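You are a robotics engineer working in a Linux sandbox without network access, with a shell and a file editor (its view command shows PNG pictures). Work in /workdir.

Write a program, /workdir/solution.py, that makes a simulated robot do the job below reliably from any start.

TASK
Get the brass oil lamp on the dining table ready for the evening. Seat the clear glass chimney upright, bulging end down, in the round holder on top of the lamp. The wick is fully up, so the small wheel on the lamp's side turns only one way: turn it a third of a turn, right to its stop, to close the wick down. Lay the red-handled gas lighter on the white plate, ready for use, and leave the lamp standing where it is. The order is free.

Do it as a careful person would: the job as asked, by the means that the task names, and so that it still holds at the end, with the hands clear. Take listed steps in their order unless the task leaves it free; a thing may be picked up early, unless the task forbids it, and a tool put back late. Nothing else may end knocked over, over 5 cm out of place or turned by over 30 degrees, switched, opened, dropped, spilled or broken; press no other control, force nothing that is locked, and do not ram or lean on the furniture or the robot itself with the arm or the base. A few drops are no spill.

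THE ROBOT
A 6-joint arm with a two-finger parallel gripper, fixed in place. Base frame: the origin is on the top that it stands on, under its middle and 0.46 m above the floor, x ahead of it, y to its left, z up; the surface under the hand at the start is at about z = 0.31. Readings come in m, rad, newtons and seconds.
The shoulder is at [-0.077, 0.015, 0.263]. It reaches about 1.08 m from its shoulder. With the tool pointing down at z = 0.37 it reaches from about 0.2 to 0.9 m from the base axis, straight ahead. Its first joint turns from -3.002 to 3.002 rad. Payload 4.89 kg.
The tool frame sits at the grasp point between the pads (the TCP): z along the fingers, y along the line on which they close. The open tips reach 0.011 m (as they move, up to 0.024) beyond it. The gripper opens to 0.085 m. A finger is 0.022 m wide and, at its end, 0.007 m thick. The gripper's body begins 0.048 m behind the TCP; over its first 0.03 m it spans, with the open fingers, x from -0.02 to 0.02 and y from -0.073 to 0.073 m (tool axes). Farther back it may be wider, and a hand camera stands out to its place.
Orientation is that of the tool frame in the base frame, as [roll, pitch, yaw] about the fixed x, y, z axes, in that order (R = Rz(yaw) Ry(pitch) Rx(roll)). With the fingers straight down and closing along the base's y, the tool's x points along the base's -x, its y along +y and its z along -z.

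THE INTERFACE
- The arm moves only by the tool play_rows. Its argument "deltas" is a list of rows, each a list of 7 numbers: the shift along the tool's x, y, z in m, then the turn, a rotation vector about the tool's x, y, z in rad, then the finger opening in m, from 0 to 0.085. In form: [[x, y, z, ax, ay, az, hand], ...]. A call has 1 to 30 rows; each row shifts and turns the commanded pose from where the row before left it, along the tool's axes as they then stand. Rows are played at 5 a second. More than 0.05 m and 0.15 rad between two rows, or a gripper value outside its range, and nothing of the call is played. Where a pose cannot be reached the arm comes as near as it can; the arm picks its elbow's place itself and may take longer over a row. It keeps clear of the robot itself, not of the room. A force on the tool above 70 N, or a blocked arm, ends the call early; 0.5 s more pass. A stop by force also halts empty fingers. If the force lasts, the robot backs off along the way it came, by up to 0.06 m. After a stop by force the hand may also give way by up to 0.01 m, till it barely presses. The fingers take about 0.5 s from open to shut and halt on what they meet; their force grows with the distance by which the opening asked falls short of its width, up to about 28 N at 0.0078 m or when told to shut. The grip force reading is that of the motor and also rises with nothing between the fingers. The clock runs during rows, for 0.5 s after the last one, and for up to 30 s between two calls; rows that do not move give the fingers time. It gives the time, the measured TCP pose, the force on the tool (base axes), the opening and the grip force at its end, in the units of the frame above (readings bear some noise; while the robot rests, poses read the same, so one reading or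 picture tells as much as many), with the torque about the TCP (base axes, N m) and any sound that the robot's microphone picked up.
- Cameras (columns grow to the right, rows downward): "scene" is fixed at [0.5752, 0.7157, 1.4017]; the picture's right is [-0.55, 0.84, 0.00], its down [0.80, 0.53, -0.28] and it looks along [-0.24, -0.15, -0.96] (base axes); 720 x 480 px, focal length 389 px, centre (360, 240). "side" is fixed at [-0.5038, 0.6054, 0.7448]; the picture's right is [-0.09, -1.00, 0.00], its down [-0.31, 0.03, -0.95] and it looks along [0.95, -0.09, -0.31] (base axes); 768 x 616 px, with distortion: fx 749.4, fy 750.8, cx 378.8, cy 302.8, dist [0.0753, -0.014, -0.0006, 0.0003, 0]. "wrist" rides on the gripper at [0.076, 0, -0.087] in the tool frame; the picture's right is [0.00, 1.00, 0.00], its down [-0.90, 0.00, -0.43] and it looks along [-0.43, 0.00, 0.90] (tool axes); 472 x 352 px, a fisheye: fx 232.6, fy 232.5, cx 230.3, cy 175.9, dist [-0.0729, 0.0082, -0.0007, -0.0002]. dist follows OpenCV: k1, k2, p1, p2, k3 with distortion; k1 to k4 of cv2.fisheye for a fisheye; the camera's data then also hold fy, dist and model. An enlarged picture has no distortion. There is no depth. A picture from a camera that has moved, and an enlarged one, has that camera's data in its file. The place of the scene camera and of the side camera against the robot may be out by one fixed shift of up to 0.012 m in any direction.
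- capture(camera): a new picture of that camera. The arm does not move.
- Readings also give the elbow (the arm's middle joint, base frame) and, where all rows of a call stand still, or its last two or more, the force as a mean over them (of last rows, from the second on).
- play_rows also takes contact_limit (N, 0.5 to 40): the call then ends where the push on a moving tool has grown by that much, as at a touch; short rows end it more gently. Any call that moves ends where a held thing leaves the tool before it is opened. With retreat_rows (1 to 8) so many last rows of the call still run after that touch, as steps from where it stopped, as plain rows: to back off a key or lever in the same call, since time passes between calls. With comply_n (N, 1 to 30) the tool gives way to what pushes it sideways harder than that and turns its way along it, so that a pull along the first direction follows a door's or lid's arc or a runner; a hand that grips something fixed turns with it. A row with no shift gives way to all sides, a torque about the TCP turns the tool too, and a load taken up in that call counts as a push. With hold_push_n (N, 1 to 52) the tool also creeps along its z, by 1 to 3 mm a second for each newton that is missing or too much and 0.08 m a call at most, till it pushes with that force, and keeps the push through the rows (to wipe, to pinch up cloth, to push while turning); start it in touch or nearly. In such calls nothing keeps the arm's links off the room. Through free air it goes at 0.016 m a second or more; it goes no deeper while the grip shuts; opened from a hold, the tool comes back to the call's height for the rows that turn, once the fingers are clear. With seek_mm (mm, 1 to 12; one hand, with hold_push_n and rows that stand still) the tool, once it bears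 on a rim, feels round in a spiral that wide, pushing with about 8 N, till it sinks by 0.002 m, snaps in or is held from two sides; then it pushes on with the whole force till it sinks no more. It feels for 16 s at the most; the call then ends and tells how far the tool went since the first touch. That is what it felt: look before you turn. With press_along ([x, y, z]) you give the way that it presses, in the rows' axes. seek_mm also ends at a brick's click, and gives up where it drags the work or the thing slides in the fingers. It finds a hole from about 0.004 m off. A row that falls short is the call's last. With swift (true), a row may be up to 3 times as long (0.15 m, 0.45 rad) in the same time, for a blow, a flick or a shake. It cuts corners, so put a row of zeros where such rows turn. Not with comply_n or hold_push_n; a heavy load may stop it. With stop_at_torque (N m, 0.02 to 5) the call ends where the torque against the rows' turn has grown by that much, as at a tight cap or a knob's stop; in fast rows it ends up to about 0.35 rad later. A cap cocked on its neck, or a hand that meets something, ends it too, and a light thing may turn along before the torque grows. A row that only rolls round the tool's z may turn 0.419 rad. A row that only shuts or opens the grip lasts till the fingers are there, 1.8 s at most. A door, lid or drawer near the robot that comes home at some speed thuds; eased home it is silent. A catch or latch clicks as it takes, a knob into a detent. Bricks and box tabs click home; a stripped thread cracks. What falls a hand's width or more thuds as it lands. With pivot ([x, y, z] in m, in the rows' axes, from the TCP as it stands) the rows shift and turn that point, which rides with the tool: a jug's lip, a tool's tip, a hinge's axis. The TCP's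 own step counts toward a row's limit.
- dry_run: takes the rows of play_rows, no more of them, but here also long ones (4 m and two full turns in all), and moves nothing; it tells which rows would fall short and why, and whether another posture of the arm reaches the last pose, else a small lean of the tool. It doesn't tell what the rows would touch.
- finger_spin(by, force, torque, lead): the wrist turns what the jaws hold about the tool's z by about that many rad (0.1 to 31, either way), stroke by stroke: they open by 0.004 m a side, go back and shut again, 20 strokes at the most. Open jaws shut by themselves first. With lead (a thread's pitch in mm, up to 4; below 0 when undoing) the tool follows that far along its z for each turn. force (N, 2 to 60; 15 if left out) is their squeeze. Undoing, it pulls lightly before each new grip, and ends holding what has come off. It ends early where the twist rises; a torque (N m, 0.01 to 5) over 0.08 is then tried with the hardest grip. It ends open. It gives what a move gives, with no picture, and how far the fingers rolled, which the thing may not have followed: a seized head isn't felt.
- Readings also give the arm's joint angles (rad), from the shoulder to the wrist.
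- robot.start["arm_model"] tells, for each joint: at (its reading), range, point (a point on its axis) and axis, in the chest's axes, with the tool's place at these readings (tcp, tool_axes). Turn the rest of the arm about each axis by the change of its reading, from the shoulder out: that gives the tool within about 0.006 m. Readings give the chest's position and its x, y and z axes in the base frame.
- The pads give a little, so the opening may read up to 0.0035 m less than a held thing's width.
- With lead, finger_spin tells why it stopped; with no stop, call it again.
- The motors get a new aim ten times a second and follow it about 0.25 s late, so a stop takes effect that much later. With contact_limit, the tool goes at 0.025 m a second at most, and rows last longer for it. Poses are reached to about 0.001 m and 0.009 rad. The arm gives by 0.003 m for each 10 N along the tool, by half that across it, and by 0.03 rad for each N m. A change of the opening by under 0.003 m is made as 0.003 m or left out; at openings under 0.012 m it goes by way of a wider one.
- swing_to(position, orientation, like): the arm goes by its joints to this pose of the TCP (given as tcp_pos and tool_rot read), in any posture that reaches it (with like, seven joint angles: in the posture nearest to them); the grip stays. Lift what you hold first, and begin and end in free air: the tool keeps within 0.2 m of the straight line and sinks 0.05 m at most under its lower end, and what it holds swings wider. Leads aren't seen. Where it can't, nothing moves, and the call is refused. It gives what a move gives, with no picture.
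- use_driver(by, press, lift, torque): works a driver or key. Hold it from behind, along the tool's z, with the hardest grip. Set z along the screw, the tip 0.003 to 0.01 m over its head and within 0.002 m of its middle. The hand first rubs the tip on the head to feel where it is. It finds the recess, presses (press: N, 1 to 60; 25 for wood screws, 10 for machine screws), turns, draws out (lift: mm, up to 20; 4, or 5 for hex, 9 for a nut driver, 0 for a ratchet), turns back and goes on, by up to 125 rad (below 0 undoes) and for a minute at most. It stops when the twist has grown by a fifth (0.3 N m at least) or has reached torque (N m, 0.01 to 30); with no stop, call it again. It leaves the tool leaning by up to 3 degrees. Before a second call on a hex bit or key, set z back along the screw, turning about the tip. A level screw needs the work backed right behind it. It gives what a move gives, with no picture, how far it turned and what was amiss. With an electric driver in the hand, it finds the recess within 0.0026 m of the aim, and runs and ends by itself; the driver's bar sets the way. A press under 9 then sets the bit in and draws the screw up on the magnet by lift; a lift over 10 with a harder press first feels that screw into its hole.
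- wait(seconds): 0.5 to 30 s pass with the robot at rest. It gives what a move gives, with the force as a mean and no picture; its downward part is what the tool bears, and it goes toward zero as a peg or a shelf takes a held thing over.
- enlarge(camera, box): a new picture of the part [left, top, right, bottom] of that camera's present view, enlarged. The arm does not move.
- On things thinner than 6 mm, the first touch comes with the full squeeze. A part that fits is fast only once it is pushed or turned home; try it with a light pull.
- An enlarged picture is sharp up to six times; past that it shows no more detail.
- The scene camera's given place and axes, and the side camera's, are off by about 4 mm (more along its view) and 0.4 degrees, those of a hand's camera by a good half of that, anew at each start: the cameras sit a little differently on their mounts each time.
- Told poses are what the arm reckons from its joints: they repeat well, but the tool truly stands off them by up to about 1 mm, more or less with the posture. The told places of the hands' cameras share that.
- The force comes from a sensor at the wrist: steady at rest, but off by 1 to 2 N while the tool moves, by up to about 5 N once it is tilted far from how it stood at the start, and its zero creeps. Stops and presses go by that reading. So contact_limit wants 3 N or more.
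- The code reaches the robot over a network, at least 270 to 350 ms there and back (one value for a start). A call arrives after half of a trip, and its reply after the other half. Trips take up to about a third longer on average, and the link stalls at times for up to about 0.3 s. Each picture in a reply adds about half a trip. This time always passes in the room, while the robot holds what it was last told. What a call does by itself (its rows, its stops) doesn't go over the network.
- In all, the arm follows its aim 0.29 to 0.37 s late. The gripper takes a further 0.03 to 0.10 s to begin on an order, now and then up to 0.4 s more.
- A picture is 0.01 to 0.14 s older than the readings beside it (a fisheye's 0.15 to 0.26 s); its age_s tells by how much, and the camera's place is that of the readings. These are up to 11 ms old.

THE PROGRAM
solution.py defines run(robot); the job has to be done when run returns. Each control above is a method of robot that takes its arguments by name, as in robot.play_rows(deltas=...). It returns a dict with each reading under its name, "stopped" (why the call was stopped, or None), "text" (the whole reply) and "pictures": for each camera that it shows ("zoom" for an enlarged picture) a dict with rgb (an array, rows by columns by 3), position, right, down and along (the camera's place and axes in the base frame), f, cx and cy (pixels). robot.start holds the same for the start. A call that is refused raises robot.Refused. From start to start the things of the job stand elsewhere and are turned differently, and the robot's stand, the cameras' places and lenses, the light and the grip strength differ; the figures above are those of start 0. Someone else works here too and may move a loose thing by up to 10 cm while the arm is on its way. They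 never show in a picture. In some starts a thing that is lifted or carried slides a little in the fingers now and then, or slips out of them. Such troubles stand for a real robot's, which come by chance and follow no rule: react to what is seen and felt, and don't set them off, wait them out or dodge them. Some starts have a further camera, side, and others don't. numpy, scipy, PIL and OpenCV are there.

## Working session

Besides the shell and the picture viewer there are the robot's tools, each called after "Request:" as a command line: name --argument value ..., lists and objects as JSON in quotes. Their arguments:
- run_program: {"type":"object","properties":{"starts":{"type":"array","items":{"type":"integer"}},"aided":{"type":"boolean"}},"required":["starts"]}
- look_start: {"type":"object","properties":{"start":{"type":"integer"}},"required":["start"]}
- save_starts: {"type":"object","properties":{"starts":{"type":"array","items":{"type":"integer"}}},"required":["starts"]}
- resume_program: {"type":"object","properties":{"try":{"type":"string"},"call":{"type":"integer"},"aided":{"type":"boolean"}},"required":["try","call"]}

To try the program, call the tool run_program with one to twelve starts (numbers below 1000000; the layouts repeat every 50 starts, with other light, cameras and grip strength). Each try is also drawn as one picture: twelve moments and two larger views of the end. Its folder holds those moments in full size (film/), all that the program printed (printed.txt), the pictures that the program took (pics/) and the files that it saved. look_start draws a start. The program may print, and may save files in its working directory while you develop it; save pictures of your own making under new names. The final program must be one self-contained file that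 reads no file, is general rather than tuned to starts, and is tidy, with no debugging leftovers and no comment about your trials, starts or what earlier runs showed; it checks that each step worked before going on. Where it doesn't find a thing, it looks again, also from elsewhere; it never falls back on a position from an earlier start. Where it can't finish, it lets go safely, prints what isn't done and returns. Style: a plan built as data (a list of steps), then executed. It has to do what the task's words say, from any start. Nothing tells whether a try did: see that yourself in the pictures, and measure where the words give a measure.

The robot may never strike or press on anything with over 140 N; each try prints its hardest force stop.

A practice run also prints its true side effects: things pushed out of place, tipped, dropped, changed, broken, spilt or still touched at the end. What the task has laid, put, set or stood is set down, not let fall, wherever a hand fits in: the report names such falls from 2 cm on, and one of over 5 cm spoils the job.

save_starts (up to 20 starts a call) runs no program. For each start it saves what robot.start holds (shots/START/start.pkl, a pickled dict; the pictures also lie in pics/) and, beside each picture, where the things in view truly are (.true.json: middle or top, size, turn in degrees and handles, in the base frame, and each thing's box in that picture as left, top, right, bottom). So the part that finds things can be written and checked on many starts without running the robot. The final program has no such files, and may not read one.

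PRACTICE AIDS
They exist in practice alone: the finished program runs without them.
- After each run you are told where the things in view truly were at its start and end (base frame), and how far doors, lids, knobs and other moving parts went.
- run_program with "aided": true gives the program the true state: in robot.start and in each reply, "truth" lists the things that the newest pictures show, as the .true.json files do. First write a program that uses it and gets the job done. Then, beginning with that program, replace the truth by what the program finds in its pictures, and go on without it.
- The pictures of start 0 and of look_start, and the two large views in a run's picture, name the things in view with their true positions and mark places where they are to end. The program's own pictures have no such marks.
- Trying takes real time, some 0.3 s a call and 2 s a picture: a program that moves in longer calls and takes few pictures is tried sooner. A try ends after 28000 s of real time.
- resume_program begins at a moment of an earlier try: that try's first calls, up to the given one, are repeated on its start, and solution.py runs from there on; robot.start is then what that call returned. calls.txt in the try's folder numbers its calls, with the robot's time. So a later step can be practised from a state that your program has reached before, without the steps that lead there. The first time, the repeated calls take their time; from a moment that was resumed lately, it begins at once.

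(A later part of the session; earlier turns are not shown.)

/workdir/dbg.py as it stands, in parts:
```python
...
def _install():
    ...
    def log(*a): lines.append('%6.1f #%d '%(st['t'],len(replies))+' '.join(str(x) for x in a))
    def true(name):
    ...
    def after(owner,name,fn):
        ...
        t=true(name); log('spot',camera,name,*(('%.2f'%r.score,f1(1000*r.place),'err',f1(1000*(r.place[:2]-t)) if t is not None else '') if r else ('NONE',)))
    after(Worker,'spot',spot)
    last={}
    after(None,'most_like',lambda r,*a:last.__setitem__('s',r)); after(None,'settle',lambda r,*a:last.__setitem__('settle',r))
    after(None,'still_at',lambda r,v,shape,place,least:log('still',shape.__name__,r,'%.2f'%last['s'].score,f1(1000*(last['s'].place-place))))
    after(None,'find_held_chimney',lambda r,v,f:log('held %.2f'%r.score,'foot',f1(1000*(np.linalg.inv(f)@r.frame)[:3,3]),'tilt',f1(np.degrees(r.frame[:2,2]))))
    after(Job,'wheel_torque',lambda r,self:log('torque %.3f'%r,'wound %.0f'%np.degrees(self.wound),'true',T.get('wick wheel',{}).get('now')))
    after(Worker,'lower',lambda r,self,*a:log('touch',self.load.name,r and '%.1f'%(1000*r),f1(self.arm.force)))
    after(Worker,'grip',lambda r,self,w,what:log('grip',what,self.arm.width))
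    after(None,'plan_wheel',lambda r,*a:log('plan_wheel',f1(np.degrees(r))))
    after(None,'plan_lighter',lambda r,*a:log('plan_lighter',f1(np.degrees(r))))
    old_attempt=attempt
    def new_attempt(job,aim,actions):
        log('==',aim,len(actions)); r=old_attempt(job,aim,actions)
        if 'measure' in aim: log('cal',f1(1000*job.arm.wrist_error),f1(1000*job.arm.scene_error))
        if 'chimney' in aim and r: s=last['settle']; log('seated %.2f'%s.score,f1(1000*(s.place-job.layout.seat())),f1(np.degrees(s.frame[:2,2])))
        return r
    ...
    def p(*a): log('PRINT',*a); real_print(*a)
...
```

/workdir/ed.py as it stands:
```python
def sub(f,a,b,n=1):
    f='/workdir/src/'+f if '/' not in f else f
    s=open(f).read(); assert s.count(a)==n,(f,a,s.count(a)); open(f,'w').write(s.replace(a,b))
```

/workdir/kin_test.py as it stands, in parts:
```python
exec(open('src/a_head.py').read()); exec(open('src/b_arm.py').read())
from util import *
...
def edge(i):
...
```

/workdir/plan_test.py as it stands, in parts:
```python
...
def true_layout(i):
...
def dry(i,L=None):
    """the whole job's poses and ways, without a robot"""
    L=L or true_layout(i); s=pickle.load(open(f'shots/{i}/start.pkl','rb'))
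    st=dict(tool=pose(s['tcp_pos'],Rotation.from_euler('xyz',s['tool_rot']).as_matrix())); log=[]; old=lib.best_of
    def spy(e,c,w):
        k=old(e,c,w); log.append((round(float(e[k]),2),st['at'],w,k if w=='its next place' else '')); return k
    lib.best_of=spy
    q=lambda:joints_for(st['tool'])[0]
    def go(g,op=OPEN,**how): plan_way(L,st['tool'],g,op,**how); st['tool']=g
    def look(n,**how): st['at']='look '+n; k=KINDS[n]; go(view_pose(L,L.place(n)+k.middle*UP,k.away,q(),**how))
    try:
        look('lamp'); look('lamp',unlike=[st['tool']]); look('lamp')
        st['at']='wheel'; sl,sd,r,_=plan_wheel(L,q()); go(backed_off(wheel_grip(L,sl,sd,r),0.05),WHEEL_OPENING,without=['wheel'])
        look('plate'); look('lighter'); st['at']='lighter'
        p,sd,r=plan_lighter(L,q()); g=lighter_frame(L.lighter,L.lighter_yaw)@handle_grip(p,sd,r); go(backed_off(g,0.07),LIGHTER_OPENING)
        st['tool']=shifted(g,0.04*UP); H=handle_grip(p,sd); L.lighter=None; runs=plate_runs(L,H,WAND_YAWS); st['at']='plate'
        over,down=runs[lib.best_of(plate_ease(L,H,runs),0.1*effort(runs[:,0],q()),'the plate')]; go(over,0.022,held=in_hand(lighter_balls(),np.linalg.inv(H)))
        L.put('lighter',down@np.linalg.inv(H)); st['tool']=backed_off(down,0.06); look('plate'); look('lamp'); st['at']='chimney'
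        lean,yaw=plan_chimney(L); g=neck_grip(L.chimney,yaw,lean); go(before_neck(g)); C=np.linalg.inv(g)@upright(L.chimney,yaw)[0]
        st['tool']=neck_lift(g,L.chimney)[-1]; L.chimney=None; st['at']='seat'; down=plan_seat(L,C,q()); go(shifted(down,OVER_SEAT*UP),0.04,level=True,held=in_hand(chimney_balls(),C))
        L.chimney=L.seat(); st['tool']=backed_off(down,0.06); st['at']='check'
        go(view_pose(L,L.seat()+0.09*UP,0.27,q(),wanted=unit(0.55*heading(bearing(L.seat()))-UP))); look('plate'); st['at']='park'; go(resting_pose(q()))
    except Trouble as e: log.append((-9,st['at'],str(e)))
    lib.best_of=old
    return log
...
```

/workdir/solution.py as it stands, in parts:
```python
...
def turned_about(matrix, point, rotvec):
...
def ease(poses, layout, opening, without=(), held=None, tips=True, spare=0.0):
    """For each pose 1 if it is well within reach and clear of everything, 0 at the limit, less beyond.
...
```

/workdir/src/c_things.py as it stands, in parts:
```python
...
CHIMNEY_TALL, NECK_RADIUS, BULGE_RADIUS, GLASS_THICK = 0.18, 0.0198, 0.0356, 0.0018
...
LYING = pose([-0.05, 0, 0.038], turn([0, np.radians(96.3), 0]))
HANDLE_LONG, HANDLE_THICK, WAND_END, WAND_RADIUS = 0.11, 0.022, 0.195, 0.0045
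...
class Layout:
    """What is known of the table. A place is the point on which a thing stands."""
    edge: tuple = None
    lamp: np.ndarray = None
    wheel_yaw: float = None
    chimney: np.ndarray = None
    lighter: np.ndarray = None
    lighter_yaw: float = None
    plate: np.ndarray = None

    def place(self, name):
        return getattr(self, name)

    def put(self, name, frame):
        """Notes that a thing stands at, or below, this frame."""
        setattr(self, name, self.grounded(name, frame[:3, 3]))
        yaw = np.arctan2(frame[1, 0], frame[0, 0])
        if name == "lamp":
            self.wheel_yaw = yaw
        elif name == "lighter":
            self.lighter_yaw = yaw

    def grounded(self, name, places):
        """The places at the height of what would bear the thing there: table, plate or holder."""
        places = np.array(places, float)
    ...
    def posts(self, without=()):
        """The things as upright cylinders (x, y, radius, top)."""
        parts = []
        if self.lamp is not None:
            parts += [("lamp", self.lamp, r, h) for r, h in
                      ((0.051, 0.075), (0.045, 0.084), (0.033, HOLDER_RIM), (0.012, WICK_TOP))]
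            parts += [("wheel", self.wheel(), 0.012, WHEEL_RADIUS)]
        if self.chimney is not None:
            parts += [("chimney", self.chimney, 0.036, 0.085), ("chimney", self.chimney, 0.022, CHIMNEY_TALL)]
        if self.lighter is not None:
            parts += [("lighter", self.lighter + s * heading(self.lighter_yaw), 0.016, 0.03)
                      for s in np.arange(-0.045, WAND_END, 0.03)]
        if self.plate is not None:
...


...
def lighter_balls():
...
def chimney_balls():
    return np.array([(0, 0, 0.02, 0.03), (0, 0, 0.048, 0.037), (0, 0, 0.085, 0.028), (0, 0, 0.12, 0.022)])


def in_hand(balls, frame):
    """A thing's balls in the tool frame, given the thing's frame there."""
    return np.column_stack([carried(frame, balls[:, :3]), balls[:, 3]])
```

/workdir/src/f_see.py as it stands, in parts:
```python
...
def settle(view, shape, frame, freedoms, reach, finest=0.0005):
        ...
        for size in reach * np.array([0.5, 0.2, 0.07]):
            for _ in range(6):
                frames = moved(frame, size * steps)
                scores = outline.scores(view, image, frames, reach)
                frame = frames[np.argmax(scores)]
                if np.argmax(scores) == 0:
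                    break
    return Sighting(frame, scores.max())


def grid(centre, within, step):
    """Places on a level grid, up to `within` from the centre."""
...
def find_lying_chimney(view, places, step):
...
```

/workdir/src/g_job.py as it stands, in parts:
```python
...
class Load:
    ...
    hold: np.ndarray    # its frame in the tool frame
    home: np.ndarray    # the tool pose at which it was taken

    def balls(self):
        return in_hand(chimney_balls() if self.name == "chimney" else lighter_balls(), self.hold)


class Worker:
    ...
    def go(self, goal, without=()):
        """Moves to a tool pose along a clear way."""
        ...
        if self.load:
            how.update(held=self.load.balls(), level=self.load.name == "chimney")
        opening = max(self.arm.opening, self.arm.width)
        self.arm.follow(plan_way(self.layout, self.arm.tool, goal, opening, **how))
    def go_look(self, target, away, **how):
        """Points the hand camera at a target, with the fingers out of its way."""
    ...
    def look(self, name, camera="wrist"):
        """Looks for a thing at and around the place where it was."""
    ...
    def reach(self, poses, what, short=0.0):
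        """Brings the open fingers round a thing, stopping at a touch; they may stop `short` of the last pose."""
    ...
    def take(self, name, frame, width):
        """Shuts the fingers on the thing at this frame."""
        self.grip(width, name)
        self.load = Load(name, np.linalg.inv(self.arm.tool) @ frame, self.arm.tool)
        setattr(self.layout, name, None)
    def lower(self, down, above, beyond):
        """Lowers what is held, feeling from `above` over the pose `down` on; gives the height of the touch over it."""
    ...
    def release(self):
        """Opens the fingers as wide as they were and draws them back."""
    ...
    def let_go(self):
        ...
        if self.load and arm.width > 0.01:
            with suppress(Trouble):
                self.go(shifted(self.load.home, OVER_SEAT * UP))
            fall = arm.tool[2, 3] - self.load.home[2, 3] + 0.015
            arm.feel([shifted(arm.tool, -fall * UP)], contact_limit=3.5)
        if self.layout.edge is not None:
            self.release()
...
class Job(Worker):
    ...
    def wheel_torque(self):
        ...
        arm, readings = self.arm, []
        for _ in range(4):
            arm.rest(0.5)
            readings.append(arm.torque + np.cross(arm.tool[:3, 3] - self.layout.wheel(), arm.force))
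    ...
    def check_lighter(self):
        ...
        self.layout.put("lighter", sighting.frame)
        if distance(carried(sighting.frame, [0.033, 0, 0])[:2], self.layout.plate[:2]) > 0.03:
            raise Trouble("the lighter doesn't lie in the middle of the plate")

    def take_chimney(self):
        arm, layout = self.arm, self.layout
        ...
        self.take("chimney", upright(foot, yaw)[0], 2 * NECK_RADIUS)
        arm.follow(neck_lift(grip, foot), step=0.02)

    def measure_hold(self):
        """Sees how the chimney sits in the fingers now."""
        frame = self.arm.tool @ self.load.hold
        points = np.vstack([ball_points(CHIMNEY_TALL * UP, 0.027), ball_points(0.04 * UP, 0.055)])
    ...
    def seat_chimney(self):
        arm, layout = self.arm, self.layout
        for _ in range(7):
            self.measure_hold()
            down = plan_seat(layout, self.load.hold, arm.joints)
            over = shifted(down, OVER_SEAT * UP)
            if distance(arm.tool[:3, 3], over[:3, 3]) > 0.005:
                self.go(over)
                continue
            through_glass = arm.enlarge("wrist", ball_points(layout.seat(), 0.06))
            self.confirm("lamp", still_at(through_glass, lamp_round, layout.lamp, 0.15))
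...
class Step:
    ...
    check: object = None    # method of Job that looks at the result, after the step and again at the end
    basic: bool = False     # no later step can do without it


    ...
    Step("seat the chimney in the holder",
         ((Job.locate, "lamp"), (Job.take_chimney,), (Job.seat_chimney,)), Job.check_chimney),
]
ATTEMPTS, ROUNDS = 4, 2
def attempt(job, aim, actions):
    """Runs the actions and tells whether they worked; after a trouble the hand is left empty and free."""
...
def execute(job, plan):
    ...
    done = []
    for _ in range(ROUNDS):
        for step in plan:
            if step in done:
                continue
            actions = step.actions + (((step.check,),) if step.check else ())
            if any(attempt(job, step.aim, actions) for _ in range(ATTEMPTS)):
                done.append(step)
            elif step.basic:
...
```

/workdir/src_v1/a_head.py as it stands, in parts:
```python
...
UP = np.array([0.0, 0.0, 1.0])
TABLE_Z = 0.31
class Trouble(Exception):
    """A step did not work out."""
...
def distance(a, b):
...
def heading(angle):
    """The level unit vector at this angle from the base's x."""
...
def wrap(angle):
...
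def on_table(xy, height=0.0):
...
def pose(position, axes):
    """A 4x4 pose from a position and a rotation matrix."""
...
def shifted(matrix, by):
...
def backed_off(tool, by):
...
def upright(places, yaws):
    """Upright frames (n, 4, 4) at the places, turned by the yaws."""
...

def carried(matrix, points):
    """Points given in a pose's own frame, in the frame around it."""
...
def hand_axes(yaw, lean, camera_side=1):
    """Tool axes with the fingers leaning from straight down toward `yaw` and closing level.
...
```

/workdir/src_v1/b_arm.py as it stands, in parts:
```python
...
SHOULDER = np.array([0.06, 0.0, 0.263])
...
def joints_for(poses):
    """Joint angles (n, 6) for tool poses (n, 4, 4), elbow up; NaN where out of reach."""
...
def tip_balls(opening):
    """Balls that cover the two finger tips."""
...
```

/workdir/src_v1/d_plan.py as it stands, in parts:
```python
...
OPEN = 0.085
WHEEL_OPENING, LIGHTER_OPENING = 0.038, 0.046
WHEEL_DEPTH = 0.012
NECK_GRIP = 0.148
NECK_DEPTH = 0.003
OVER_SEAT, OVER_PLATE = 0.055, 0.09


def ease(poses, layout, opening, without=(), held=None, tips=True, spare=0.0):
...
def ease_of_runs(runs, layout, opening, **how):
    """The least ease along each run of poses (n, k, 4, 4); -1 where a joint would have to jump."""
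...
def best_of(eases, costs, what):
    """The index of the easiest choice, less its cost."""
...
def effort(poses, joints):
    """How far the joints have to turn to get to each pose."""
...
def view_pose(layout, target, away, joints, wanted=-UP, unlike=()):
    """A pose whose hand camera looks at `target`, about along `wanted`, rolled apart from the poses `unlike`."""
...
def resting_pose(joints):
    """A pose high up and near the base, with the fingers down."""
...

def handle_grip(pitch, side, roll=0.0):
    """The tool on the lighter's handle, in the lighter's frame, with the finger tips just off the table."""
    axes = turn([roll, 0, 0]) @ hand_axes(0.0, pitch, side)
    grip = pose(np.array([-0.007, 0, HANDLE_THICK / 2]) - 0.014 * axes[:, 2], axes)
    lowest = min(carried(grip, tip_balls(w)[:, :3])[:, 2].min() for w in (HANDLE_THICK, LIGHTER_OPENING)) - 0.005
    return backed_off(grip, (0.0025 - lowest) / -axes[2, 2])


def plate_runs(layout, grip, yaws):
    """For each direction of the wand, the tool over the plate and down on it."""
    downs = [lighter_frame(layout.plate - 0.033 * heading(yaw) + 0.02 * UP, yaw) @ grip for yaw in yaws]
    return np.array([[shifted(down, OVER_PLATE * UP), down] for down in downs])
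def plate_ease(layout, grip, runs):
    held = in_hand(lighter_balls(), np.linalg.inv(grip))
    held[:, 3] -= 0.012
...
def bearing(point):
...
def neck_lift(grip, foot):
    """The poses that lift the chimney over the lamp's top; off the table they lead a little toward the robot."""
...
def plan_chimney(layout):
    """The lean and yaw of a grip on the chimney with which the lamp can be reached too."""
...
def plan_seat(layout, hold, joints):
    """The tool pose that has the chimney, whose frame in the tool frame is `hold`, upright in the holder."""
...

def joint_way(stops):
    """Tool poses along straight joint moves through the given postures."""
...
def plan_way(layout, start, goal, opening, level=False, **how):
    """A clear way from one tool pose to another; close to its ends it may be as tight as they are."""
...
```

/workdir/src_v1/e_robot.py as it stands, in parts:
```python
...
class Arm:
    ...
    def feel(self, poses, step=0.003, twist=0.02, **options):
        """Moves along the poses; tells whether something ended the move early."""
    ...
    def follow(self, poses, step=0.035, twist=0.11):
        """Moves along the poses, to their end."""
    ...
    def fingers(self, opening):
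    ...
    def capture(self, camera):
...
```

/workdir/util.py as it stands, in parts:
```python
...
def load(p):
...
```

```bash
cd /workdir && python - <<'EOF'
from ed import sub
C='c_things.py'
sub(C,'''    chimney: np.ndarray = None
''','''    chimney: np.ndarray = None
    fallen: np.ndarray = None       # the chimney's frame while it lies on its side
''')
sub(C,'''            self.lighter_yaw = yaw
''','''            self.lighter_yaw = yaw
        elif name == "chimney":
            self.fallen = None if is_upright(frame) else frame
''')
sub(C,'''        if self.chimney is not None:
            parts += [("chimney", self.chimney, 0.036, 0.085), ("chimney", self.chimney, 0.022, CHIMNEY_TALL)]
''','''        if self.chimney is not None and self.fallen is None:
            parts += [("chimney", self.chimney, 0.036, 0.085), ("chimney", self.chimney, 0.022, CHIMNEY_TALL)]
        elif self.chimney is not None:
            parts += [("chimney", at, r, r) for *at, r in carried_balls(self.fallen, chimney_balls())]
''')
sub(C,'''    return np.array([(0, 0, 0.02, 0.03), (0, 0, 0.048, 0.037), (0, 0, 0.085, 0.028), (0, 0, 0.12, 0.022)])


def in_hand(balls, frame):
    """A thing's balls in the tool frame, given the thing's frame there."""
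''','''    return np.array([(0, 0, height, radius) for height, radius in
                     ((0.02, 0.03), (0.048, 0.037), (0.085, 0.028), (0.12, 0.022), (0.16, 0.022))])


def carried_balls(frame, balls):
''')
sub('a_head.py','''def carried(matrix, points):''','''def is_upright(frame):
    return frame[2, 2] > 0.8


def carried(matrix, points):''')
D='d_plan.py'
sub(D,'held = in_hand(lighter_balls(), np.linalg.inv(grip))','held = carried_balls(np.linalg.inv(grip), lighter_balls())')
sub(D,'''OVER_SEAT, OVER_PLATE = 0.055, 0.09
''','''OVER_SEAT, OVER_PLATE = 0.055, 0.09
LIGHTER_MIDDLE = 0.045      # how far ahead of the handle's middle the plate's middle is to be
''')
sub(D,'layout.plate - 0.033 * heading(yaw) + 0.02 * UP','layout.plate - LIGHTER_MIDDLE * heading(yaw) + 0.023 * UP')
sub(D,'''def handle_grip(pitch, side, roll=0.0):''','''def tips_down_to(tool, level, openings):
    """The tool moved along its fingers till their tips, at these openings, just clear the level."""
    lowest = min(carried(tool, tip_balls(opening)[:, :3])[:, 2].min() for opening in openings) - 0.005
    return backed_off(tool, (level + 0.0025 - lowest) / -tool[2, 2])


def handle_grip(pitch, side, roll=0.0):''')
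sub(D,'''    grip = pose(np.array([-0.007, 0, HANDLE_THICK / 2]) - 0.014 * axes[:, 2], axes)
    lowest = min(carried(grip, tip_balls(w)[:, :3])[:, 2].min() for w in (HANDLE_THICK, LIGHTER_OPENING)) - 0.005
    return backed_off(grip, (0.0025 - lowest) / -axes[2, 2])
''','''    return tips_down_to(pose([-0.007, 0, HANDLE_THICK / 2], axes), 0.0, (HANDLE_THICK, LIGHTER_OPENING))
''')
sub(D,'''def joint_way(stops):''','''def free_place(layout):
    """A clear place in easy reach; it lies between the lamp, the plate and the chimney, and so on the table."""
    places = np.random.default_rng(0).dirichlet([0.7] * 3, 400) @ [layout.lamp, layout.plate, layout.chimney]
    room = np.min([distance(places[:, :2], (x, y)) - radius for x, y, radius, _ in layout.posts(["chimney"])], 0)
    return places[np.argmax(np.minimum(room, 0.13) - 0.2 * np.abs(distance(places[:, :2], SHOULDER[:2]) - 0.7))]


def fallen_run(frame, height, width, lean, side, roll):
    """The tool before, on and lifting the fallen chimney, which is `width` thick at this height over its foot."""
    axes = hand_axes(roll, lean, side)
    grip = frame @ pose(height * UP - 0.008 * axes[:, 2], axes)
    grip = max(grip, tips_down_to(grip, TABLE_Z, (width, width + FINGER_ROOM)), key=lambda tool: tool[2, 3])
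    return [backed_off(grip, 0.07), grip, shifted(grip, 0.04 * UP - 0.015 * heading(bearing(grip[:3, 3])))]


def plan_righting(layout, joints):
    """A run of poses that picks the fallen chimney up, its width there, and the pose that puts it on a free place.

    By its neck it can be stood up; where only its bulge is in reach it is first laid down nearer."""
    standing = upright(free_place(layout), np.radians(range(0, 360, 10)))
    for height, width, leans, goals in ((0.14, 2 * NECK_RADIUS, range(55, 96, 10), standing),
                                        (0.047, 2 * BULGE_RADIUS, range(75, 126, 10), standing @ LYING)):
        choices = list(itertools.product(np.radians(leans), (1, -1), np.radians(range(-24, 25, 6))))
        runs = np.array([fallen_run(layout.fallen, height, width, *choice) for choice in choices])
        downs = (goals @ np.linalg.inv(layout.fallen) @ runs[:, None, 1]).reshape(-1, 4, 4)
        how = dict(layout=layout, opening=width + FINGER_ROOM, without=["chimney"], tips=False)
        at_goal = ease_of_runs([[shifted(down, OVER_SEAT * UP), down, backed_off(down, 0.06)] for down in downs], **how)
        eases = np.minimum(at_goal, np.repeat(ease_of_runs(runs, **how), len(goals)))
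        costs = 0.8 * np.abs(choices)[:, 2] + 0.01 * effort(runs[:, 0], joints)
        with suppress(Trouble):
            best = best_of(eases, np.repeat(costs, len(goals)) + 0.02 * effort(downs, joints), "the chimney")
            return runs[best // len(goals)], width, downs[best]
    raise Trouble("the arm has no clear way to the fallen chimney")


def joint_way(stops):''')
sub(D,'''WHEEL_DEPTH = 0.012
''','''FINGER_ROOM = 0.0138
WHEEL_DEPTH = 0.012
''')
G='g_job.py'
sub(G,'''    home: np.ndarray    # the tool pose at which it was taken

    def balls(self):
        return in_hand(chimney_balls() if self.name == "chimney" else lighter_balls(), self.hold)
''','''    home: np.ndarray    # its frame where it was taken

    def balls(self):
        return carried_balls(self.hold, chimney_balls() if self.name == "chimney" else lighter_balls())
''')
sub(G,'''            how.update(held=self.load.balls(), level=self.load.name == "chimney")
''','''            stays_upright = all(is_upright(tool @ self.load.hold) for tool in (self.arm.tool, goal))
            how.update(held=self.load.balls(), level=self.load.name == "chimney" and stays_upright)
''')
sub(G,'np.linalg.inv(self.arm.tool) @ frame, self.arm.tool)','np.linalg.inv(self.arm.tool) @ frame, frame)')
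sub(G,'''            with suppress(Trouble):
                self.go(shifted(self.load.home, OVER_SEAT * UP))
            fall = arm.tool[2, 3] - self.load.home[2, 3] + 0.015
            arm.feel([shifted(arm.tool, -fall * UP)], contact_limit=3.5)
''','''            down = self.load.home @ np.linalg.inv(self.load.hold)
            with suppress(Trouble):
                self.go(shifted(down, 0.04 * UP))
            arm.feel([shifted(arm.tool, (down[2, 3] - 0.015 - arm.tool[2, 3]) * UP)], contact_limit=3.5)
''')
sub(G,'carried(sighting.frame, [0.033, 0, 0])[:2]','carried(sighting.frame, [LIGHTER_MIDDLE, 0, 0])[:2]')
sub(G,'''    def take_chimney(self):''','''    def see_fallen(self, camera, around, within):
        """Notes where the chimney lies, if the camera shows it fallen over."""
        sighting = find_lying_chimney(self.arm.capture(camera), grid(on_table(around), within, 0.005), 0.005)
        if sighting.score > 0.45:
            self.layout.put("chimney", sighting.frame)
        return sighting.score > 0.45

    def right_chimney(self):
        """Looks whether the chimney has fallen over and, if so, stands it up again."""
        arm, layout = self.arm, self.layout
        for _ in range(3):
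            self.go_look(layout.chimney + 0.05 * UP, 0.35)
            standing = self.look("chimney")
            if standing and standing.score > 0.45:
                layout.put("chimney", standing.frame)
                return
            if not (self.see_fallen("wrist", layout.chimney, 0.17) or self.see_fallen("scene", layout.chimney, 0.4)):
                return
            middle = carried(layout.fallen, CHIMNEY_TALL / 2 * UP)
            self.go_look(middle, 0.26)
            if not self.see_fallen("wrist", middle, 0.09):
                layout.fallen = None
                return
            (before, grip, lifted), width, down = plan_righting(layout, arm.joints)
            arm.fingers(width + FINGER_ROOM)
            self.go(before)
            self.reach([grip], "chimney", short=0.006)
            self.take("chimney", layout.fallen, width)
            arm.follow([lifted], step=0.015)
            self.go(shifted(down, OVER_SEAT * UP))
            if self.lower(down, OVER_SEAT, 0.015) is None:
                raise Trouble("the chimney doesn't come to rest on the table")
            self.release()
        raise Trouble("the chimney can't be stood up")

    def take_chimney(self):''')
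sub(G,'''        arm.follow(neck_lift(grip, foot), step=0.02)
''','''        arm.follow(neck_lift(grip, foot), step=0.02)
        self.measure_hold()
        if np.linalg.inv(self.load.hold)[2, 3] > NECK_GRIP + 0.022:
            raise Trouble("the chimney has slid too far down in the fingers")
''')
sub(G,'''        for _ in range(7):
            self.measure_hold()
            down = plan_seat(layout, self.load.hold, arm.joints)
            over = shifted(down, OVER_SEAT * UP)
            if distance(arm.tool[:3, 3], over[:3, 3]) > 0.005:
                self.go(over)
                continue
''','''        for _ in range(6):
            self.go(shifted(plan_seat(layout, self.load.hold, arm.joints), OVER_SEAT * UP))
            self.measure_hold()
            down = plan_seat(layout, self.load.hold, arm.joints)
            over = shifted(down, OVER_SEAT * UP)
            if distance(arm.tool[:3, 3], over[:3, 3]) > 0.005:
                continue
''')
sub(G,'''    basic: bool = False     # no later step can do without it
''','''    remedy: object = None   # method of Job that goes first in every attempt after the first
    basic: bool = False     # no later step can do without it

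    def attempt_actions(self, again):
        first = [(self.remedy,)] if again and self.remedy else []
        return [*first, *self.actions, *([(self.check,)] if self.check else [])]
''')
sub(G,'(Job.seat_chimney,)), Job.check_chimney),','(Job.seat_chimney,)), Job.check_chimney, Job.right_chimney),')
sub(G,'''    for _ in range(ROUNDS):
        for step in plan:
            if step in done:
                continue
            actions = step.actions + (((step.check,),) if step.check else ())
            if any(attempt(job, step.aim, actions) for _ in range(ATTEMPTS)):
''','''    for later in range(ROUNDS):
        for step in plan:
            if step in done:
                continue
            if any(attempt(job, step.aim, step.attempt_actions(later or again)) for again in range(ATTEMPTS)):
''')
EOF
sed -i 's/in_hand(lighter_balls(),np.linalg.inv(H))/carried_balls(np.linalg.inv(H),lighter_balls())/; s/in_hand(chimney_balls(),C)/carried_balls(C,chimney_balls())/; s/return Layout((heading(np.radians(a))\[:2\],0.243),on_table(t\[.oil lamp gallery.\]\[.top.\]),np.radians(t\[.oil lamp gallery.\]\[.yaw.\]),on_table(t\[.lamp chimney.\]\[.centre.\]),/&None,/' plan_test.py
cat > fall_plan.py <<'EOF'
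from plan_test import *
import collections
cnt=collections.Counter(); rng=np.random.default_rng(1); t0=time.time()
for i in range(50):
  for a in rng.random(3)*2*np.pi:
    L=true_layout(i); foot=L.chimney; L.lighter=L.plate+0.012*UP
    pts=foot+np.linspace(0.04,0.22,8)[:,None]*heading(a)
    if min(min(distance(pts[:,:2],p[:2])-p[2]) for p in L.posts(['chimney']))<0.03: continue
    L.put('chimney',upright(foot+0.085*heading(a),a)[0]@LYING); at='look'; path=[]
    tool=resting_pose(np.array([0.6,0,0,0,0,0])); q=lambda:joints_for(tool)[0]
    try:
        for k in range(3):
            at='look'; g=view_pose(L,L.chimney+0.05*UP,0.35,q()); plan_way(L,tool,g,OPEN); tool=g
            if L.fallen is None: break
            g=view_pose(L,carried(L.fallen,0.09*UP),0.26,q()); plan_way(L,tool,g,OPEN); tool=g
            at='plan'; (b,g,l),w,down=plan_righting(L,q()); path.append('neck' if w<0.05 else 'bulge')
            at='before'; plan_way(L,tool,b,w+FINGER_ROOM); H=np.linalg.inv(g)@L.fallen; L.chimney=None
            at='carry'; plan_way(L,l,shifted(down,OVER_SEAT*UP),w,held=carried_balls(H,chimney_balls()))
            L.put('chimney',down@H); tool=backed_off(down,0.06)
        at='take'; plan_chimney(L); r=' '.join(path)
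    except Trouble as e: r='FAIL '+' '.join(path)+' '+at; print(i,'%.0f'%np.degrees(wrap(a-bearing(foot))),'%.2f'%distance(foot[:2],SHOULDER[:2]),r,e,flush=True)
    cnt[r]+=1
print(cnt,time.time()-t0)
EOF
python fall_plan.py
```

```text
0 -65 0.99 FAIL  plan the arm has no clear way to the fallen chimney
0 4 0.99 FAIL  plan the arm has no clear way to the fallen chimney
1 -65 1.00 FAIL  plan the arm has no clear way to the fallen chimney
1 66 1.00 FAIL  plan the arm has no clear way to the fallen chimney
1 106 1.00 FAIL  plan the arm has no clear way to the fallen chimney
11 -76 1.02 FAIL  plan the arm has no clear way to the fallen chimney
13 -20 0.94 FAIL  plan the arm has no clear way to the fallen chimney
20 48 0.98 FAIL  plan the arm has no clear way to the fallen chimney
20 -48 0.98 FAIL  plan the arm has no clear way to the fallen chimney
21 -20 0.87 FAIL  plan the arm has no clear way to the fallen chimney
21 22 0.87 FAIL  plan the arm has no clear way to the fallen chimney
22 34 0.99 FAIL  plan the arm has no clear way to the fallen chimney
23 -49 0.99 FAIL  plan the arm has no clear way to the fallen chimney
23 19 0.99 FAIL  plan the arm has no clear way to the fallen chimney
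25 -38 0.96 FAIL  plan the arm has no clear way to the fallen chimney
25 -76 0.96 FAIL  plan the arm has no clear way to the fallen chimney
30 24 1.00 FAIL  plan the arm has no clear way to the fallen chimney
30 102 1.00 FAIL  plan the arm has no clear way to the fallen chimney
31 -48 0.94 FAIL  plan the arm has no clear way to the fallen chimney
31 45 0.94 FAIL  plan the arm has no clear way to the fallen chimney
32 3 0.94 FAIL  plan the arm has no clear way to the fallen chimney
36 -52 0.96 FAIL  plan the arm has no clear way to the fallen chimney
36 37 0.96 FAIL  plan the arm has no clear way to the fallen chimney
36 42 0.96 FAIL  plan the arm has no clear way to the fallen chimney
38 3 0.94 FAIL  plan the arm has no clear way to the fallen chimney
42 -5 0.98 FAIL  plan the arm has no clear way to the fallen chimney
42 29 0.98 FAIL  plan the arm has no clear way to the fallen chimney
42 58 0.98 FAIL  plan the arm has no clear way to the fallen chimney
45 -72 0.99 FAIL  plan the arm has no clear way to the fallen chimney
Counter({'neck': 79, 'FAIL  plan': 29, 'bulge neck': 24, 'bulge bulge neck': 9, 'bulge bulge bulge': 1}) 101.13383293151855
```

```bash
cd /workdir && python - <<'EOF'
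from ed import sub
D='d_plan.py'
sub(D,'''    """A clear place in easy reach; it lies between the lamp, the plate and the chimney, and so on the table."""
    places = np.random.default_rng(0).dirichlet([0.7] * 3, 400) @ [layout.lamp, layout.plate, layout.chimney]
    room = np.min([distance(places[:, :2], (x, y)) - radius for x, y, radius, _ in layout.posts(["chimney"])], 0)
    return places[np.argmax(np.minimum(room, 0.13) - 0.2 * np.abs(distance(places[:, :2], SHOULDER[:2]) - 0.7))]
''','''    """A clear place in easy reach; it lies between the things and the table's edge, and so on the table."""
    normal, offset = layout.edge
    things = np.array([layout.lamp, layout.plate, layout.chimney])[:, :2]
    corners = np.vstack([things, things - np.outer(things @ normal - offset - 0.14, normal)])
    places = np.random.default_rng(0).dirichlet([0.4] * 6, 600) @ corners
    room = np.min([distance(places, (x, y)) - radius for x, y, radius, _ in layout.posts(["chimney"])], 0)
    return on_table(places[np.argmax(np.minimum(room, 0.16) - 0.3 * np.abs(distance(places, SHOULDER[:2]) - 0.66))])
''')
sub(D,'(0.047, 2 * BULGE_RADIUS, range(75, 126, 10), standing @ LYING)','(0.041, 2 * BULGE_RADIUS, range(75, 146, 10), standing @ LYING)')
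sub(D,'np.radians(range(-24, 25, 6))))\n        runs','np.radians(range(-30, 31, 6))))\n        runs')
sub(D,'''        with suppress(Trouble):
            best = best_of(eases, np.repeat(costs, len(goals)) + 0.02 * effort(downs, joints), "the chimney")
''','''        outward = goals[:, :3, 2] @ heading(bearing(standing[0, :3, 3]))
        with suppress(Trouble):
            best = best_of(eases, (costs[:, None] + 0.3 * outward).ravel() + 0.02 * effort(downs, joints), "the chimney")
''')
sub(D,'shifted(grip, 0.04 * UP - 0.015 * heading(bearing(grip[:3, 3])))','shifted(grip, 0.035 * UP - 0.02 * heading(bearing(grip[:3, 3])))')
EOF
python fall_plan.py
```

```text
0 -65 0.99 FAIL  plan the arm has no clear way to the fallen chimney
0 4 0.99 FAIL  plan the arm has no clear way to the fallen chimney
1 -65 1.00 FAIL  plan the arm has no clear way to the fallen chimney
1 66 1.00 FAIL  plan the arm has no clear way to the fallen chimney
11 -76 1.02 FAIL  plan the arm has no clear way to the fallen chimney
20 48 0.98 FAIL  plan the arm has no clear way to the fallen chimney
20 -48 0.98 FAIL  plan the arm has no clear way to the fallen chimney
21 -20 0.87 FAIL  plan the arm has no clear way to the fallen chimney
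22 34 0.99 FAIL  plan the arm has no clear way to the fallen chimney
23 -49 0.99 FAIL  plan the arm has no clear way to the fallen chimney
23 19 0.99 FAIL  plan the arm has no clear way to the fallen chimney
25 -38 0.96 FAIL  plan the arm has no clear way to the fallen chimney
30 24 1.00 FAIL  plan the arm has no clear way to the fallen chimney
36 -52 0.96 FAIL  plan the arm has no clear way to the fallen chimney
42 -5 0.98 FAIL  plan the arm has no clear way to the fallen chimney
42 29 0.98 FAIL  plan the arm has no clear way to the fallen chimney
42 58 0.98 FAIL  plan the arm has no clear way to the fallen chimney
45 -72 0.99 FAIL  plan the arm has no clear way to the fallen chimney
Counter({'neck': 90, 'bulge neck': 33, 'FAIL  plan': 18, 'bulge bulge bulge': 1}) 126.5268771648407
```

```bash
cd /workdir && python - <<'EOF'
from ed import sub
sub('g_job.py','''        for _ in range(3):
            self.go_look(layout.chimney + 0.05 * UP, 0.35)''','''        for _ in range(4):
            self.go_look(layout.chimney + 0.05 * UP, 0.35)''')
sub('/workdir/dbg.py','''    after(Worker,'grip',''','''    after(None,'find_lying_chimney',lambda r,*a:log('lying %.2f'%r.score,'err',f1(1000*(carried(r.frame,0.09*UP)[:2]-true('chimney'))) if T else ''))
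    after(None,'plan_righting',lambda r,*a:log('plan_righting width',r[1],'fingers',f1(10*r[0][1][:3,2]),'down',f1(1000*r[2][:3,3])))
    after(Worker,'grip',''')
EOF
cat > topple2.py <<'EOF'


# ---- development: knock the chimney over once
def _topple(job, done=[]):
    if done: return
    done.append(1)
    arm, layout = job.arm, job.layout
    home = job.load.home @ np.linalg.inv(job.load.hold); foot = job.load.home[:3, 3]
    arm.follow([shifted(home, 0.004*UP)], step=0.02)
    rng = np.random.default_rng(int(abs(layout.lamp[0])*1e4)+1)
    for a in rng.permutation(np.radians(range(0, 360, 20))):
        pts = foot + np.linspace(0.05, 0.24, 8)[:, None]*heading(a)
        room = min(min(distance(pts[:, :2], p[:2]) - p[2]) for p in layout.posts())
        room = min(room, (pts[:, :2] @ layout.edge[0] - layout.edge[1]).min())
        tipped = turned_about(shifted(home, 0.004*UP), foot + 0.025*heading(a), 0.42*heading(a + np.pi/2))
        if room > 0.04 and ease(np.array([tipped, backed_off(tipped, 0.06)]), layout, OPEN).min() > 0.3: break
    print('toppling toward', np.degrees(wrap(a - bearing(foot))).round(), 'at', distance(foot[:2], SHOULDER[:2]).round(2))
    arm.follow([tipped], step=0.02)
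    job.load = None; layout.put('chimney', upright(foot, 0)[0])
    arm.fingers(OPEN)
    raise Trouble('toppled on purpose')
_s = PLAN[-1]
PLAN = PLAN[:2] + [Step(_s.aim, _s.actions[:2] + ((_topple,),) + _s.actions[2:], _s.check, _s.remedy)]
EOF
cat src/[a-g]_*.py topple2.py dbg.py > solution.py; python -c "import ast;ast.parse(open('solution.py').read())"
```

```text
(no output)
```

Request:
run_program --starts '[4,15,16,17]' --aided true

```text
start 4: the program ran to its end; ended at 182 s after 74 calls; force stops 0; side effects: none; picture: runs/011_start4/film.png
truly, at the start (base frame, m): lamp chimney middle [0.506, 0.508, 0.4], turned -93.0 degrees; oil lamp gallery top [0.463, 0.664, 0.404], turned -33.0 degrees; wick wheel middle [0.516, 0.63, 0.408], turned to 120.0 degrees (shut 0.0, open 120.0); gas lighter middle [0.375, 0.82, 0.324], turned 0.0 degrees; side plate middle [0.026, 0.58, 0.322], turned 85.0 degrees
truly, at the end (base frame, m): lamp chimney middle [0.462, 0.664, 0.495], turned 80.0 degrees; oil lamp gallery top [0.463, 0.664, 0.404], turned -33.0 degrees; wick wheel middle [0.516, 0.63, 0.408], turned to 120.0 degrees (shut 0.0, open 120.0); gas lighter middle [0.375, 0.82, 0.324], turned 0.0 degrees; side plate middle [0.026, 0.58, 0.322], turned 85.0 degrees
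truly, parts that move: wick wheel turns from 0 (shut) to 120 (open) degrees: 120 at the start, 120 to 120 on the way, 120 at the end; lighter trigger slides from 0 (shut) to 6 (open) mm: -0 at the start, -0 to -0 on the way, -0 at the end
toppling toward 171.0 at 0.68
Trouble in 'seat the chimney in the holder': toppled on purpose
The lamp is ready.

start 15: the program ran to its end; ended at 159 s after 66 calls; force stops 0; side effects: none; picture: runs/011_start15/film.png
truly, at the start (base frame, m): lamp chimney middle [0.776, 0.575, 0.4], turned -62.0 degrees; oil lamp gallery top [0.577, 0.529, 0.404], turned -142.0 degrees; wick wheel middle [0.528, 0.49, 0.408], turned to 120.0 degrees (shut 0.0, open 120.0); gas lighter middle [0.186, 0.723, 0.324], turned 167.0 degrees; side plate middle [0.242, 0.497, 0.322], turned -151.0 degrees
truly, at the end (base frame, m): lamp chimney middle [0.579, 0.527, 0.495], turned -98.0 degrees; oil lamp gallery top [0.577, 0.529, 0.404], turned -142.0 degrees; wick wheel middle [0.528, 0.49, 0.408], turned to 120.0 degrees (shut 0.0, open 120.0); gas lighter middle [0.186, 0.723, 0.324], turned 167.0 degrees; side plate middle [0.242, 0.497, 0.322], turned -151.0 degrees
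truly, parts that move: wick wheel turns from 0 (shut) to 120 (open) degrees: 120 at the start, 120 to 120 on the way, 120 at the end; lighter trigger slides from 0 (shut) to 6 (open) mm: -0 at the start, -0 to -0 on the way, -0 at the end
toppling toward 81.0 at 0.92
Trouble in 'seat the chimney in the holder': toppled on purpose
The lamp is ready.

start 16: the program ran to its end; ended at 235 s after 84 calls; force stops 0; side effects: none; picture: runs/011_start16/film.png
truly, at the start (base frame, m): lamp chimney middle [0.648, 0.45, 0.4], turned -33.0 degrees; oil lamp gallery top [0.496, 0.642, 0.404], turned -31.0 degrees; wick wheel middle [0.55, 0.61, 0.408], turned to 120.0 degrees (shut 0.0, open 120.0); gas lighter middle [0.248, 0.78, 0.324], turned 176.0 degrees; side plate middle [0.084, 0.614, 0.322], turned 90.0 degrees
truly, at the end (base frame, m): lamp chimney middle [0.496, 0.642, 0.495], turned -97.0 degrees; oil lamp gallery top [0.496, 0.642, 0.404], turned -31.0 degrees; wick wheel middle [0.55, 0.61, 0.408], turned to 120.0 degrees (shut 0.0, open 120.0); gas lighter middle [0.248, 0.78, 0.324], turned 176.0 degrees; side plate middle [0.084, 0.614, 0.322], turned 90.0 degrees
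truly, parts that move: wick wheel turns from 0 (shut) to 120 (open) degrees: 120 at the start, 120 to 120 on the way, 120 at the end; lighter trigger slides from 0 (shut) to 6 (open) mm: -0 at the start, -0 to -0 on the way, -0 at the end
toppling toward -17.0 at 0.74
Trouble in 'seat the chimney in the holder': toppled on purpose
The lamp is ready.

start 17: the program ran to its end; ended at 253 s after 102 calls; force stops 0; side effects: none; picture: runs/011_start17/film.png
truly, at the start (base frame, m): lamp chimney middle [0.539, 0.543, 0.4], turned 17.0 degrees; oil lamp gallery top [0.381, 0.604, 0.404], turned -32.0 degrees; wick wheel middle [0.434, 0.571, 0.408], turned to 120.0 degrees (shut 0.0, open 120.0); gas lighter middle [0.434, 0.788, 0.324], turned 3.0 degrees; side plate middle [0.144, 0.605, 0.322], turned -84.0 degrees; oil lamp middle [0.381, 0.604, 0.363], turned -32.0 degrees
truly, at the end (base frame, m): lamp chimney middle [0.381, 0.605, 0.495], turned 97.0 degrees; oil lamp gallery top [0.381, 0.604, 0.404], turned -32.0 degrees; wick wheel middle [0.434, 0.571, 0.408], turned to 120.0 degrees (shut 0.0, open 120.0); gas lighter middle [0.434, 0.788, 0.324], turned 3.0 degrees; side plate middle [0.144, 0.605, 0.322], turned -84.0 degrees; oil lamp middle [0.381, 0.604, 0.363], turned -32.0 degrees
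truly, parts that move: wick wheel turns from 0 (shut) to 120 (open) degrees: 120 at the start, 120 to 120 on the way, 120 at the end; lighter trigger slides from 0 (shut) to 6 (open) mm: -0 at the start, -0 to -0 on the way, -0 at the end
toppling toward -9.0 at 0.72
Trouble in 'seat the chimney in the holder': toppled on purpose
Trouble in 'seat the chimney in the holder': the chimney has slid too far down in the fingers
The lamp is ready.
```

```bash
cd /workdir && for s in 15 16 17; do echo "== $s"; sed -n '/toppled on/,$p' runs/011_start$s/log.txt | grep -v "stopped stopped" | cut -c1-170; done
```

```text
== 15
  57.3 #24 PRINT Trouble in 'seat the chimney in the holder': toppled on purpose
  61.6 #26 TRUTH lamp chimney [0.743, 0.618, 0.4] -63.0 31 -> [0.73, 0.611, 0.399] -60.0 30 tcp [0.7016, 0.6072, 0.4977] w 0.0851
  61.6 #26 == seat the chimney in the holder 6
  63.8 #27 TRUTH lamp chimney [0.73, 0.611, 0.399] -60.0 30 -> [0.661, 0.658, 0.338] -138.0 96 tcp [0.7002, 0.5055, 0.5855] w 0.0851
  63.8 #28 spot wrist chimney NONE
  63.8 #29 lying 0.54 err [-1.4  2. ]
  73.2 #31 lying 0.52 err [-0.4  1.1]
  73.2 #31 plan_righting width 0.0396 fingers [ 5.1  1.3 -8.5] down [716.5 374.5 453.7]
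  88.7 #35 grip chimney 0.0413
  96.3 #37 TRUTH lamp chimney [0.649, 0.642, 0.372] -139.0 96 -> [0.723, 0.387, 0.454] -113.0 1 tcp [0.7176, 0.3744, 0.5099] w 0.0413
 104.6 #39 touch chimney 2.4 [2.7 5.1 3.9]
 114.5 #45 spot wrist chimney 0.63 [720.1 388.6 310. ] err [ 0.1 -0.4]
 118.8 #48 spot wrist lamp 0.60 [577.5 529.4 310. ] err [0.5 0.4]
 123.4 #51 spot wrist chimney 0.54 [719.5 388.6 310. ] err [-0.5 -0.4]
 131.9 #53 grip chimney 0.0383
 134.9 #55 held 0.69 foot [ 0.3 -0.3  0.3] tilt [-0.1  0.1]
 139.1 #57 held 0.63 foot [-0.   0.1  0.8] tilt [ 0.2 -0.1]
 139.1 #58 still lamp_round True 0.38 [-0.   0.1  0. ]
 148.1 #60 touch chimney 2.3 [1.5 3.7 2.9]
 154.6 #64 seated 0.53 [ 1.2 -1.7  2. ] [-0.2 -0.4]
 154.6 #64 == seat the chimney in the holder 1
 154.6 #65 seated 0.53 [ 1.2 -1.8  1.7] [-0.1 -0.3]
 154.6 #65 == take the hand clear 1
 159.1 #66 PRINT The lamp is ready.
== 16
  63.5 #24 PRINT Trouble in 'seat the chimney in the holder': toppled on purpose
  67.7 #26 == seat the chimney in the holder 6
  70.0 #28 spot wrist chimney NONE
  70.0 #29 lying 0.58 err [-1.6  2. ]
  79.8 #31 lying 0.54 err [-1.1  0.9]
  79.8 #31 plan_righting width 0.0712 fingers [ 1.1  1.  -9.9] down [585.9 413.5 351.4]
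  97.5 #35 grip chimney 0.0664
  99.5 #36 TRUTH lamp chimney [0.759, 0.529, 0.338] -51.0 96 -> [0.744, 0.518, 0.373] -51.0 96 tcp [0.7049, 0.4837, 0.3862] w 0.0664
 106.5 #37 TRUTH lamp chimney [0.744, 0.518, 0.373] -51.0 96 -> [0.553, 0.375, 0.39] 136.0 98 tcp [0.5859, 0.4136, 0.4065] w 0.0664
 113.5 #38 TRUTH lamp chimney [0.553, 0.375, 0.39] 136.0 98 -> [0.554, 0.375, 0.341] 136.0 97 tcp [0.5862, 0.4137, 0.3555] w 0.0664
 113.5 #38 touch chimney 4.1 [-0.7 -0.3 -0.7]
 121.8 #43 spot wrist chimney NONE
 121.8 #44 lying 0.53 err [-1.8 -0.7]
 138.5 #47 lying 0.50 err [1.1 0. ]
 138.5 #47 plan_righting width 0.0396 fingers [ 3.4  4.  -8.5] down [553.1 439.3 453.4]
 153.7 #51 grip chimney 0.0381
 161.8 #53 TRUTH lamp chimney [0.538, 0.363, 0.372] 137.0 96 -> [0.558, 0.432, 0.456] -117.0 0 tcp [0.5532, 0.4386, 0.5086] w 0.0381
 169.0 #54 touch chimney -0.5 [-1.3 -3.   3.7]
 178.3 #60 spot wrist chimney 0.67 [557.9 432.4 310. ] err [-1.1 -0.6]
 182.3 #63 spot wrist lamp 0.59 [495.3 641.9 310.6] err [-0.7 -0.1]
 198.2 #68 spot wrist chimney 0.61 [557.5 431.5 310. ] err [-1.5 -1.5]
 206.4 #70 grip chimney 0.0387
 209.3 #72 held 0.71 foot [ 0.1 -0.1  0.8] tilt [ 0.4 -0.8]
 213.6 #74 held 0.67 foot [-0.9 -0.4 -0.4] tilt [-0.1  0.3]
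 213.6 #75 still lamp_round True 0.35 [ 0.5 -1.1  0. ]
 222.6 #77 touch chimney 1.4 [ 1.4 -0.8  2.6]
 229.0 #81 seated 0.69 [-0.1 -0.7  1. ] [-0.1 -0.1]
 229.0 #81 == seat the chimney in the holder 1
 229.0 #82 seated 0.69 [-0.1 -0.7  1. ] [-0.1 -0.1]
 229.0 #82 == take the hand clear 1
 234.7 #84 PRINT The lamp is ready.
== 17
  56.9 #24 PRINT Trouble in 'seat the chimney in the holder': toppled on purpose
  61.1 #26 == seat the chimney in the holder 6
  63.3 #29 spot wrist chimney NONE
  63.3 #30 lying 0.59 err [0.3 0.4]
  73.7 #32 lying 0.53 err [1.3 1.1]
  73.7 #32 plan_righting width 0.0712 fingers [ 1.1  1.  -9.9] down [566.9 432.5 351.4]
  91.8 #36 grip chimney 0.0665
  93.8 #37 TRUTH lamp chimney [0.644, 0.634, 0.338] -64.0 96 -> [0.631, 0.62, 0.373] -65.0 96 tcp [0.5933, 0.5877, 0.3868] w 0.0665
 100.8 #38 TRUTH lamp chimney [0.631, 0.62, 0.373] -65.0 96 -> [0.534, 0.395, 0.393] 125.0 96 tcp [0.5667, 0.4324, 0.4059] w 0.0665
 107.8 #39 TRUTH lamp chimney [0.534, 0.395, 0.393] 125.0 96 -> [0.534, 0.395, 0.338] 125.0 96 tcp [0.5663, 0.4327, 0.3513] w 0.0665
 107.8 #39 touch chimney -0.1 [-0.7 -0.6  0.5]
 116.1 #44 spot wrist chimney NONE
 116.1 #45 lying 0.53 err [0.4 0.8]
 124.8 #47 lying 0.52 err [-0.1  0.6]
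 124.8 #47 plan_righting width 0.0396 fingers [ 4.3  5.  -7.5] down [581.5 399.7 454.6]
 143.3 #52 grip chimney 0.0384
 151.7 #54 TRUTH lamp chimney [0.52, 0.383, 0.372] 126.0 96 -> [0.579, 0.41, 0.454] 77.0 5 tcp [0.5804, 0.4009, 0.5086] w 0.038
 159.8 #56 touch chimney 2.2 [ 0.6 -0.8 -0.2]
 161.6 #57 TRUTH lamp chimney [0.58, 0.409, 0.402] 77.0 5 -> [0.579, 0.416, 0.4] 77.0 0 tcp [0.5819, 0.3994, 0.4568] w 0.0532
 169.2 #62 spot wrist chimney 0.71 [579.5 415.2 310. ] err [ 0.5 -0.8]
 173.4 #65 spot wrist lamp 0.59 [381.7 604.2 309.8] err [0.7 0.2]
 179.6 #69 spot wrist chimney 0.58 [579.1 415.  310. ] err [ 0.1 -1. ]
 187.8 #71 grip chimney 0.0399
 190.8 #73 held 0.70 foot [  4.   -1.7 -21.9] tilt [-0.8  0.5]
 190.8 #73 PRINT Trouble in 'seat the chimney in the holder': the chimney has slid too far down in the fingers
 204.9 #78 == seat the chimney in the holder 6
 207.7 #81 spot wrist chimney 0.69 [578.2 416.  310. ] err [ 0.2 -0. ]
 212.0 #84 spot wrist lamp 0.59 [381.9 604.1 309.5] err [0.9 0.1]
 217.1 #87 spot wrist chimney 0.58 [578.1 416.  310. ] err [0.1 0. ]
 225.3 #89 grip chimney 0.038
 228.2 #91 held 0.71 foot [0.  0.1 0.8] tilt [ 0.5 -0.2]
 232.9 #93 held 0.65 foot [-0.9 -0.7  0.3] tilt [-0.2  0.3]
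 232.9 #94 still lamp_round True 0.37 [ 0.4 -0.5  0. ]
 241.7 #96 touch chimney 2.0 [-0.1  0.2 -0.1]
 248.3 #100 seated 0.69 [-0.6  1.2  1.3] [-0.2 -0.2]
 248.3 #100 == seat the chimney in the holder 1
 248.3 #101 seated 0.69 [-0.4  1.2  1.6] [-0.2 -0.3]
 248.3 #101 == take the hand clear 1
 252.6 #102 PRINT The lamp is ready.
```

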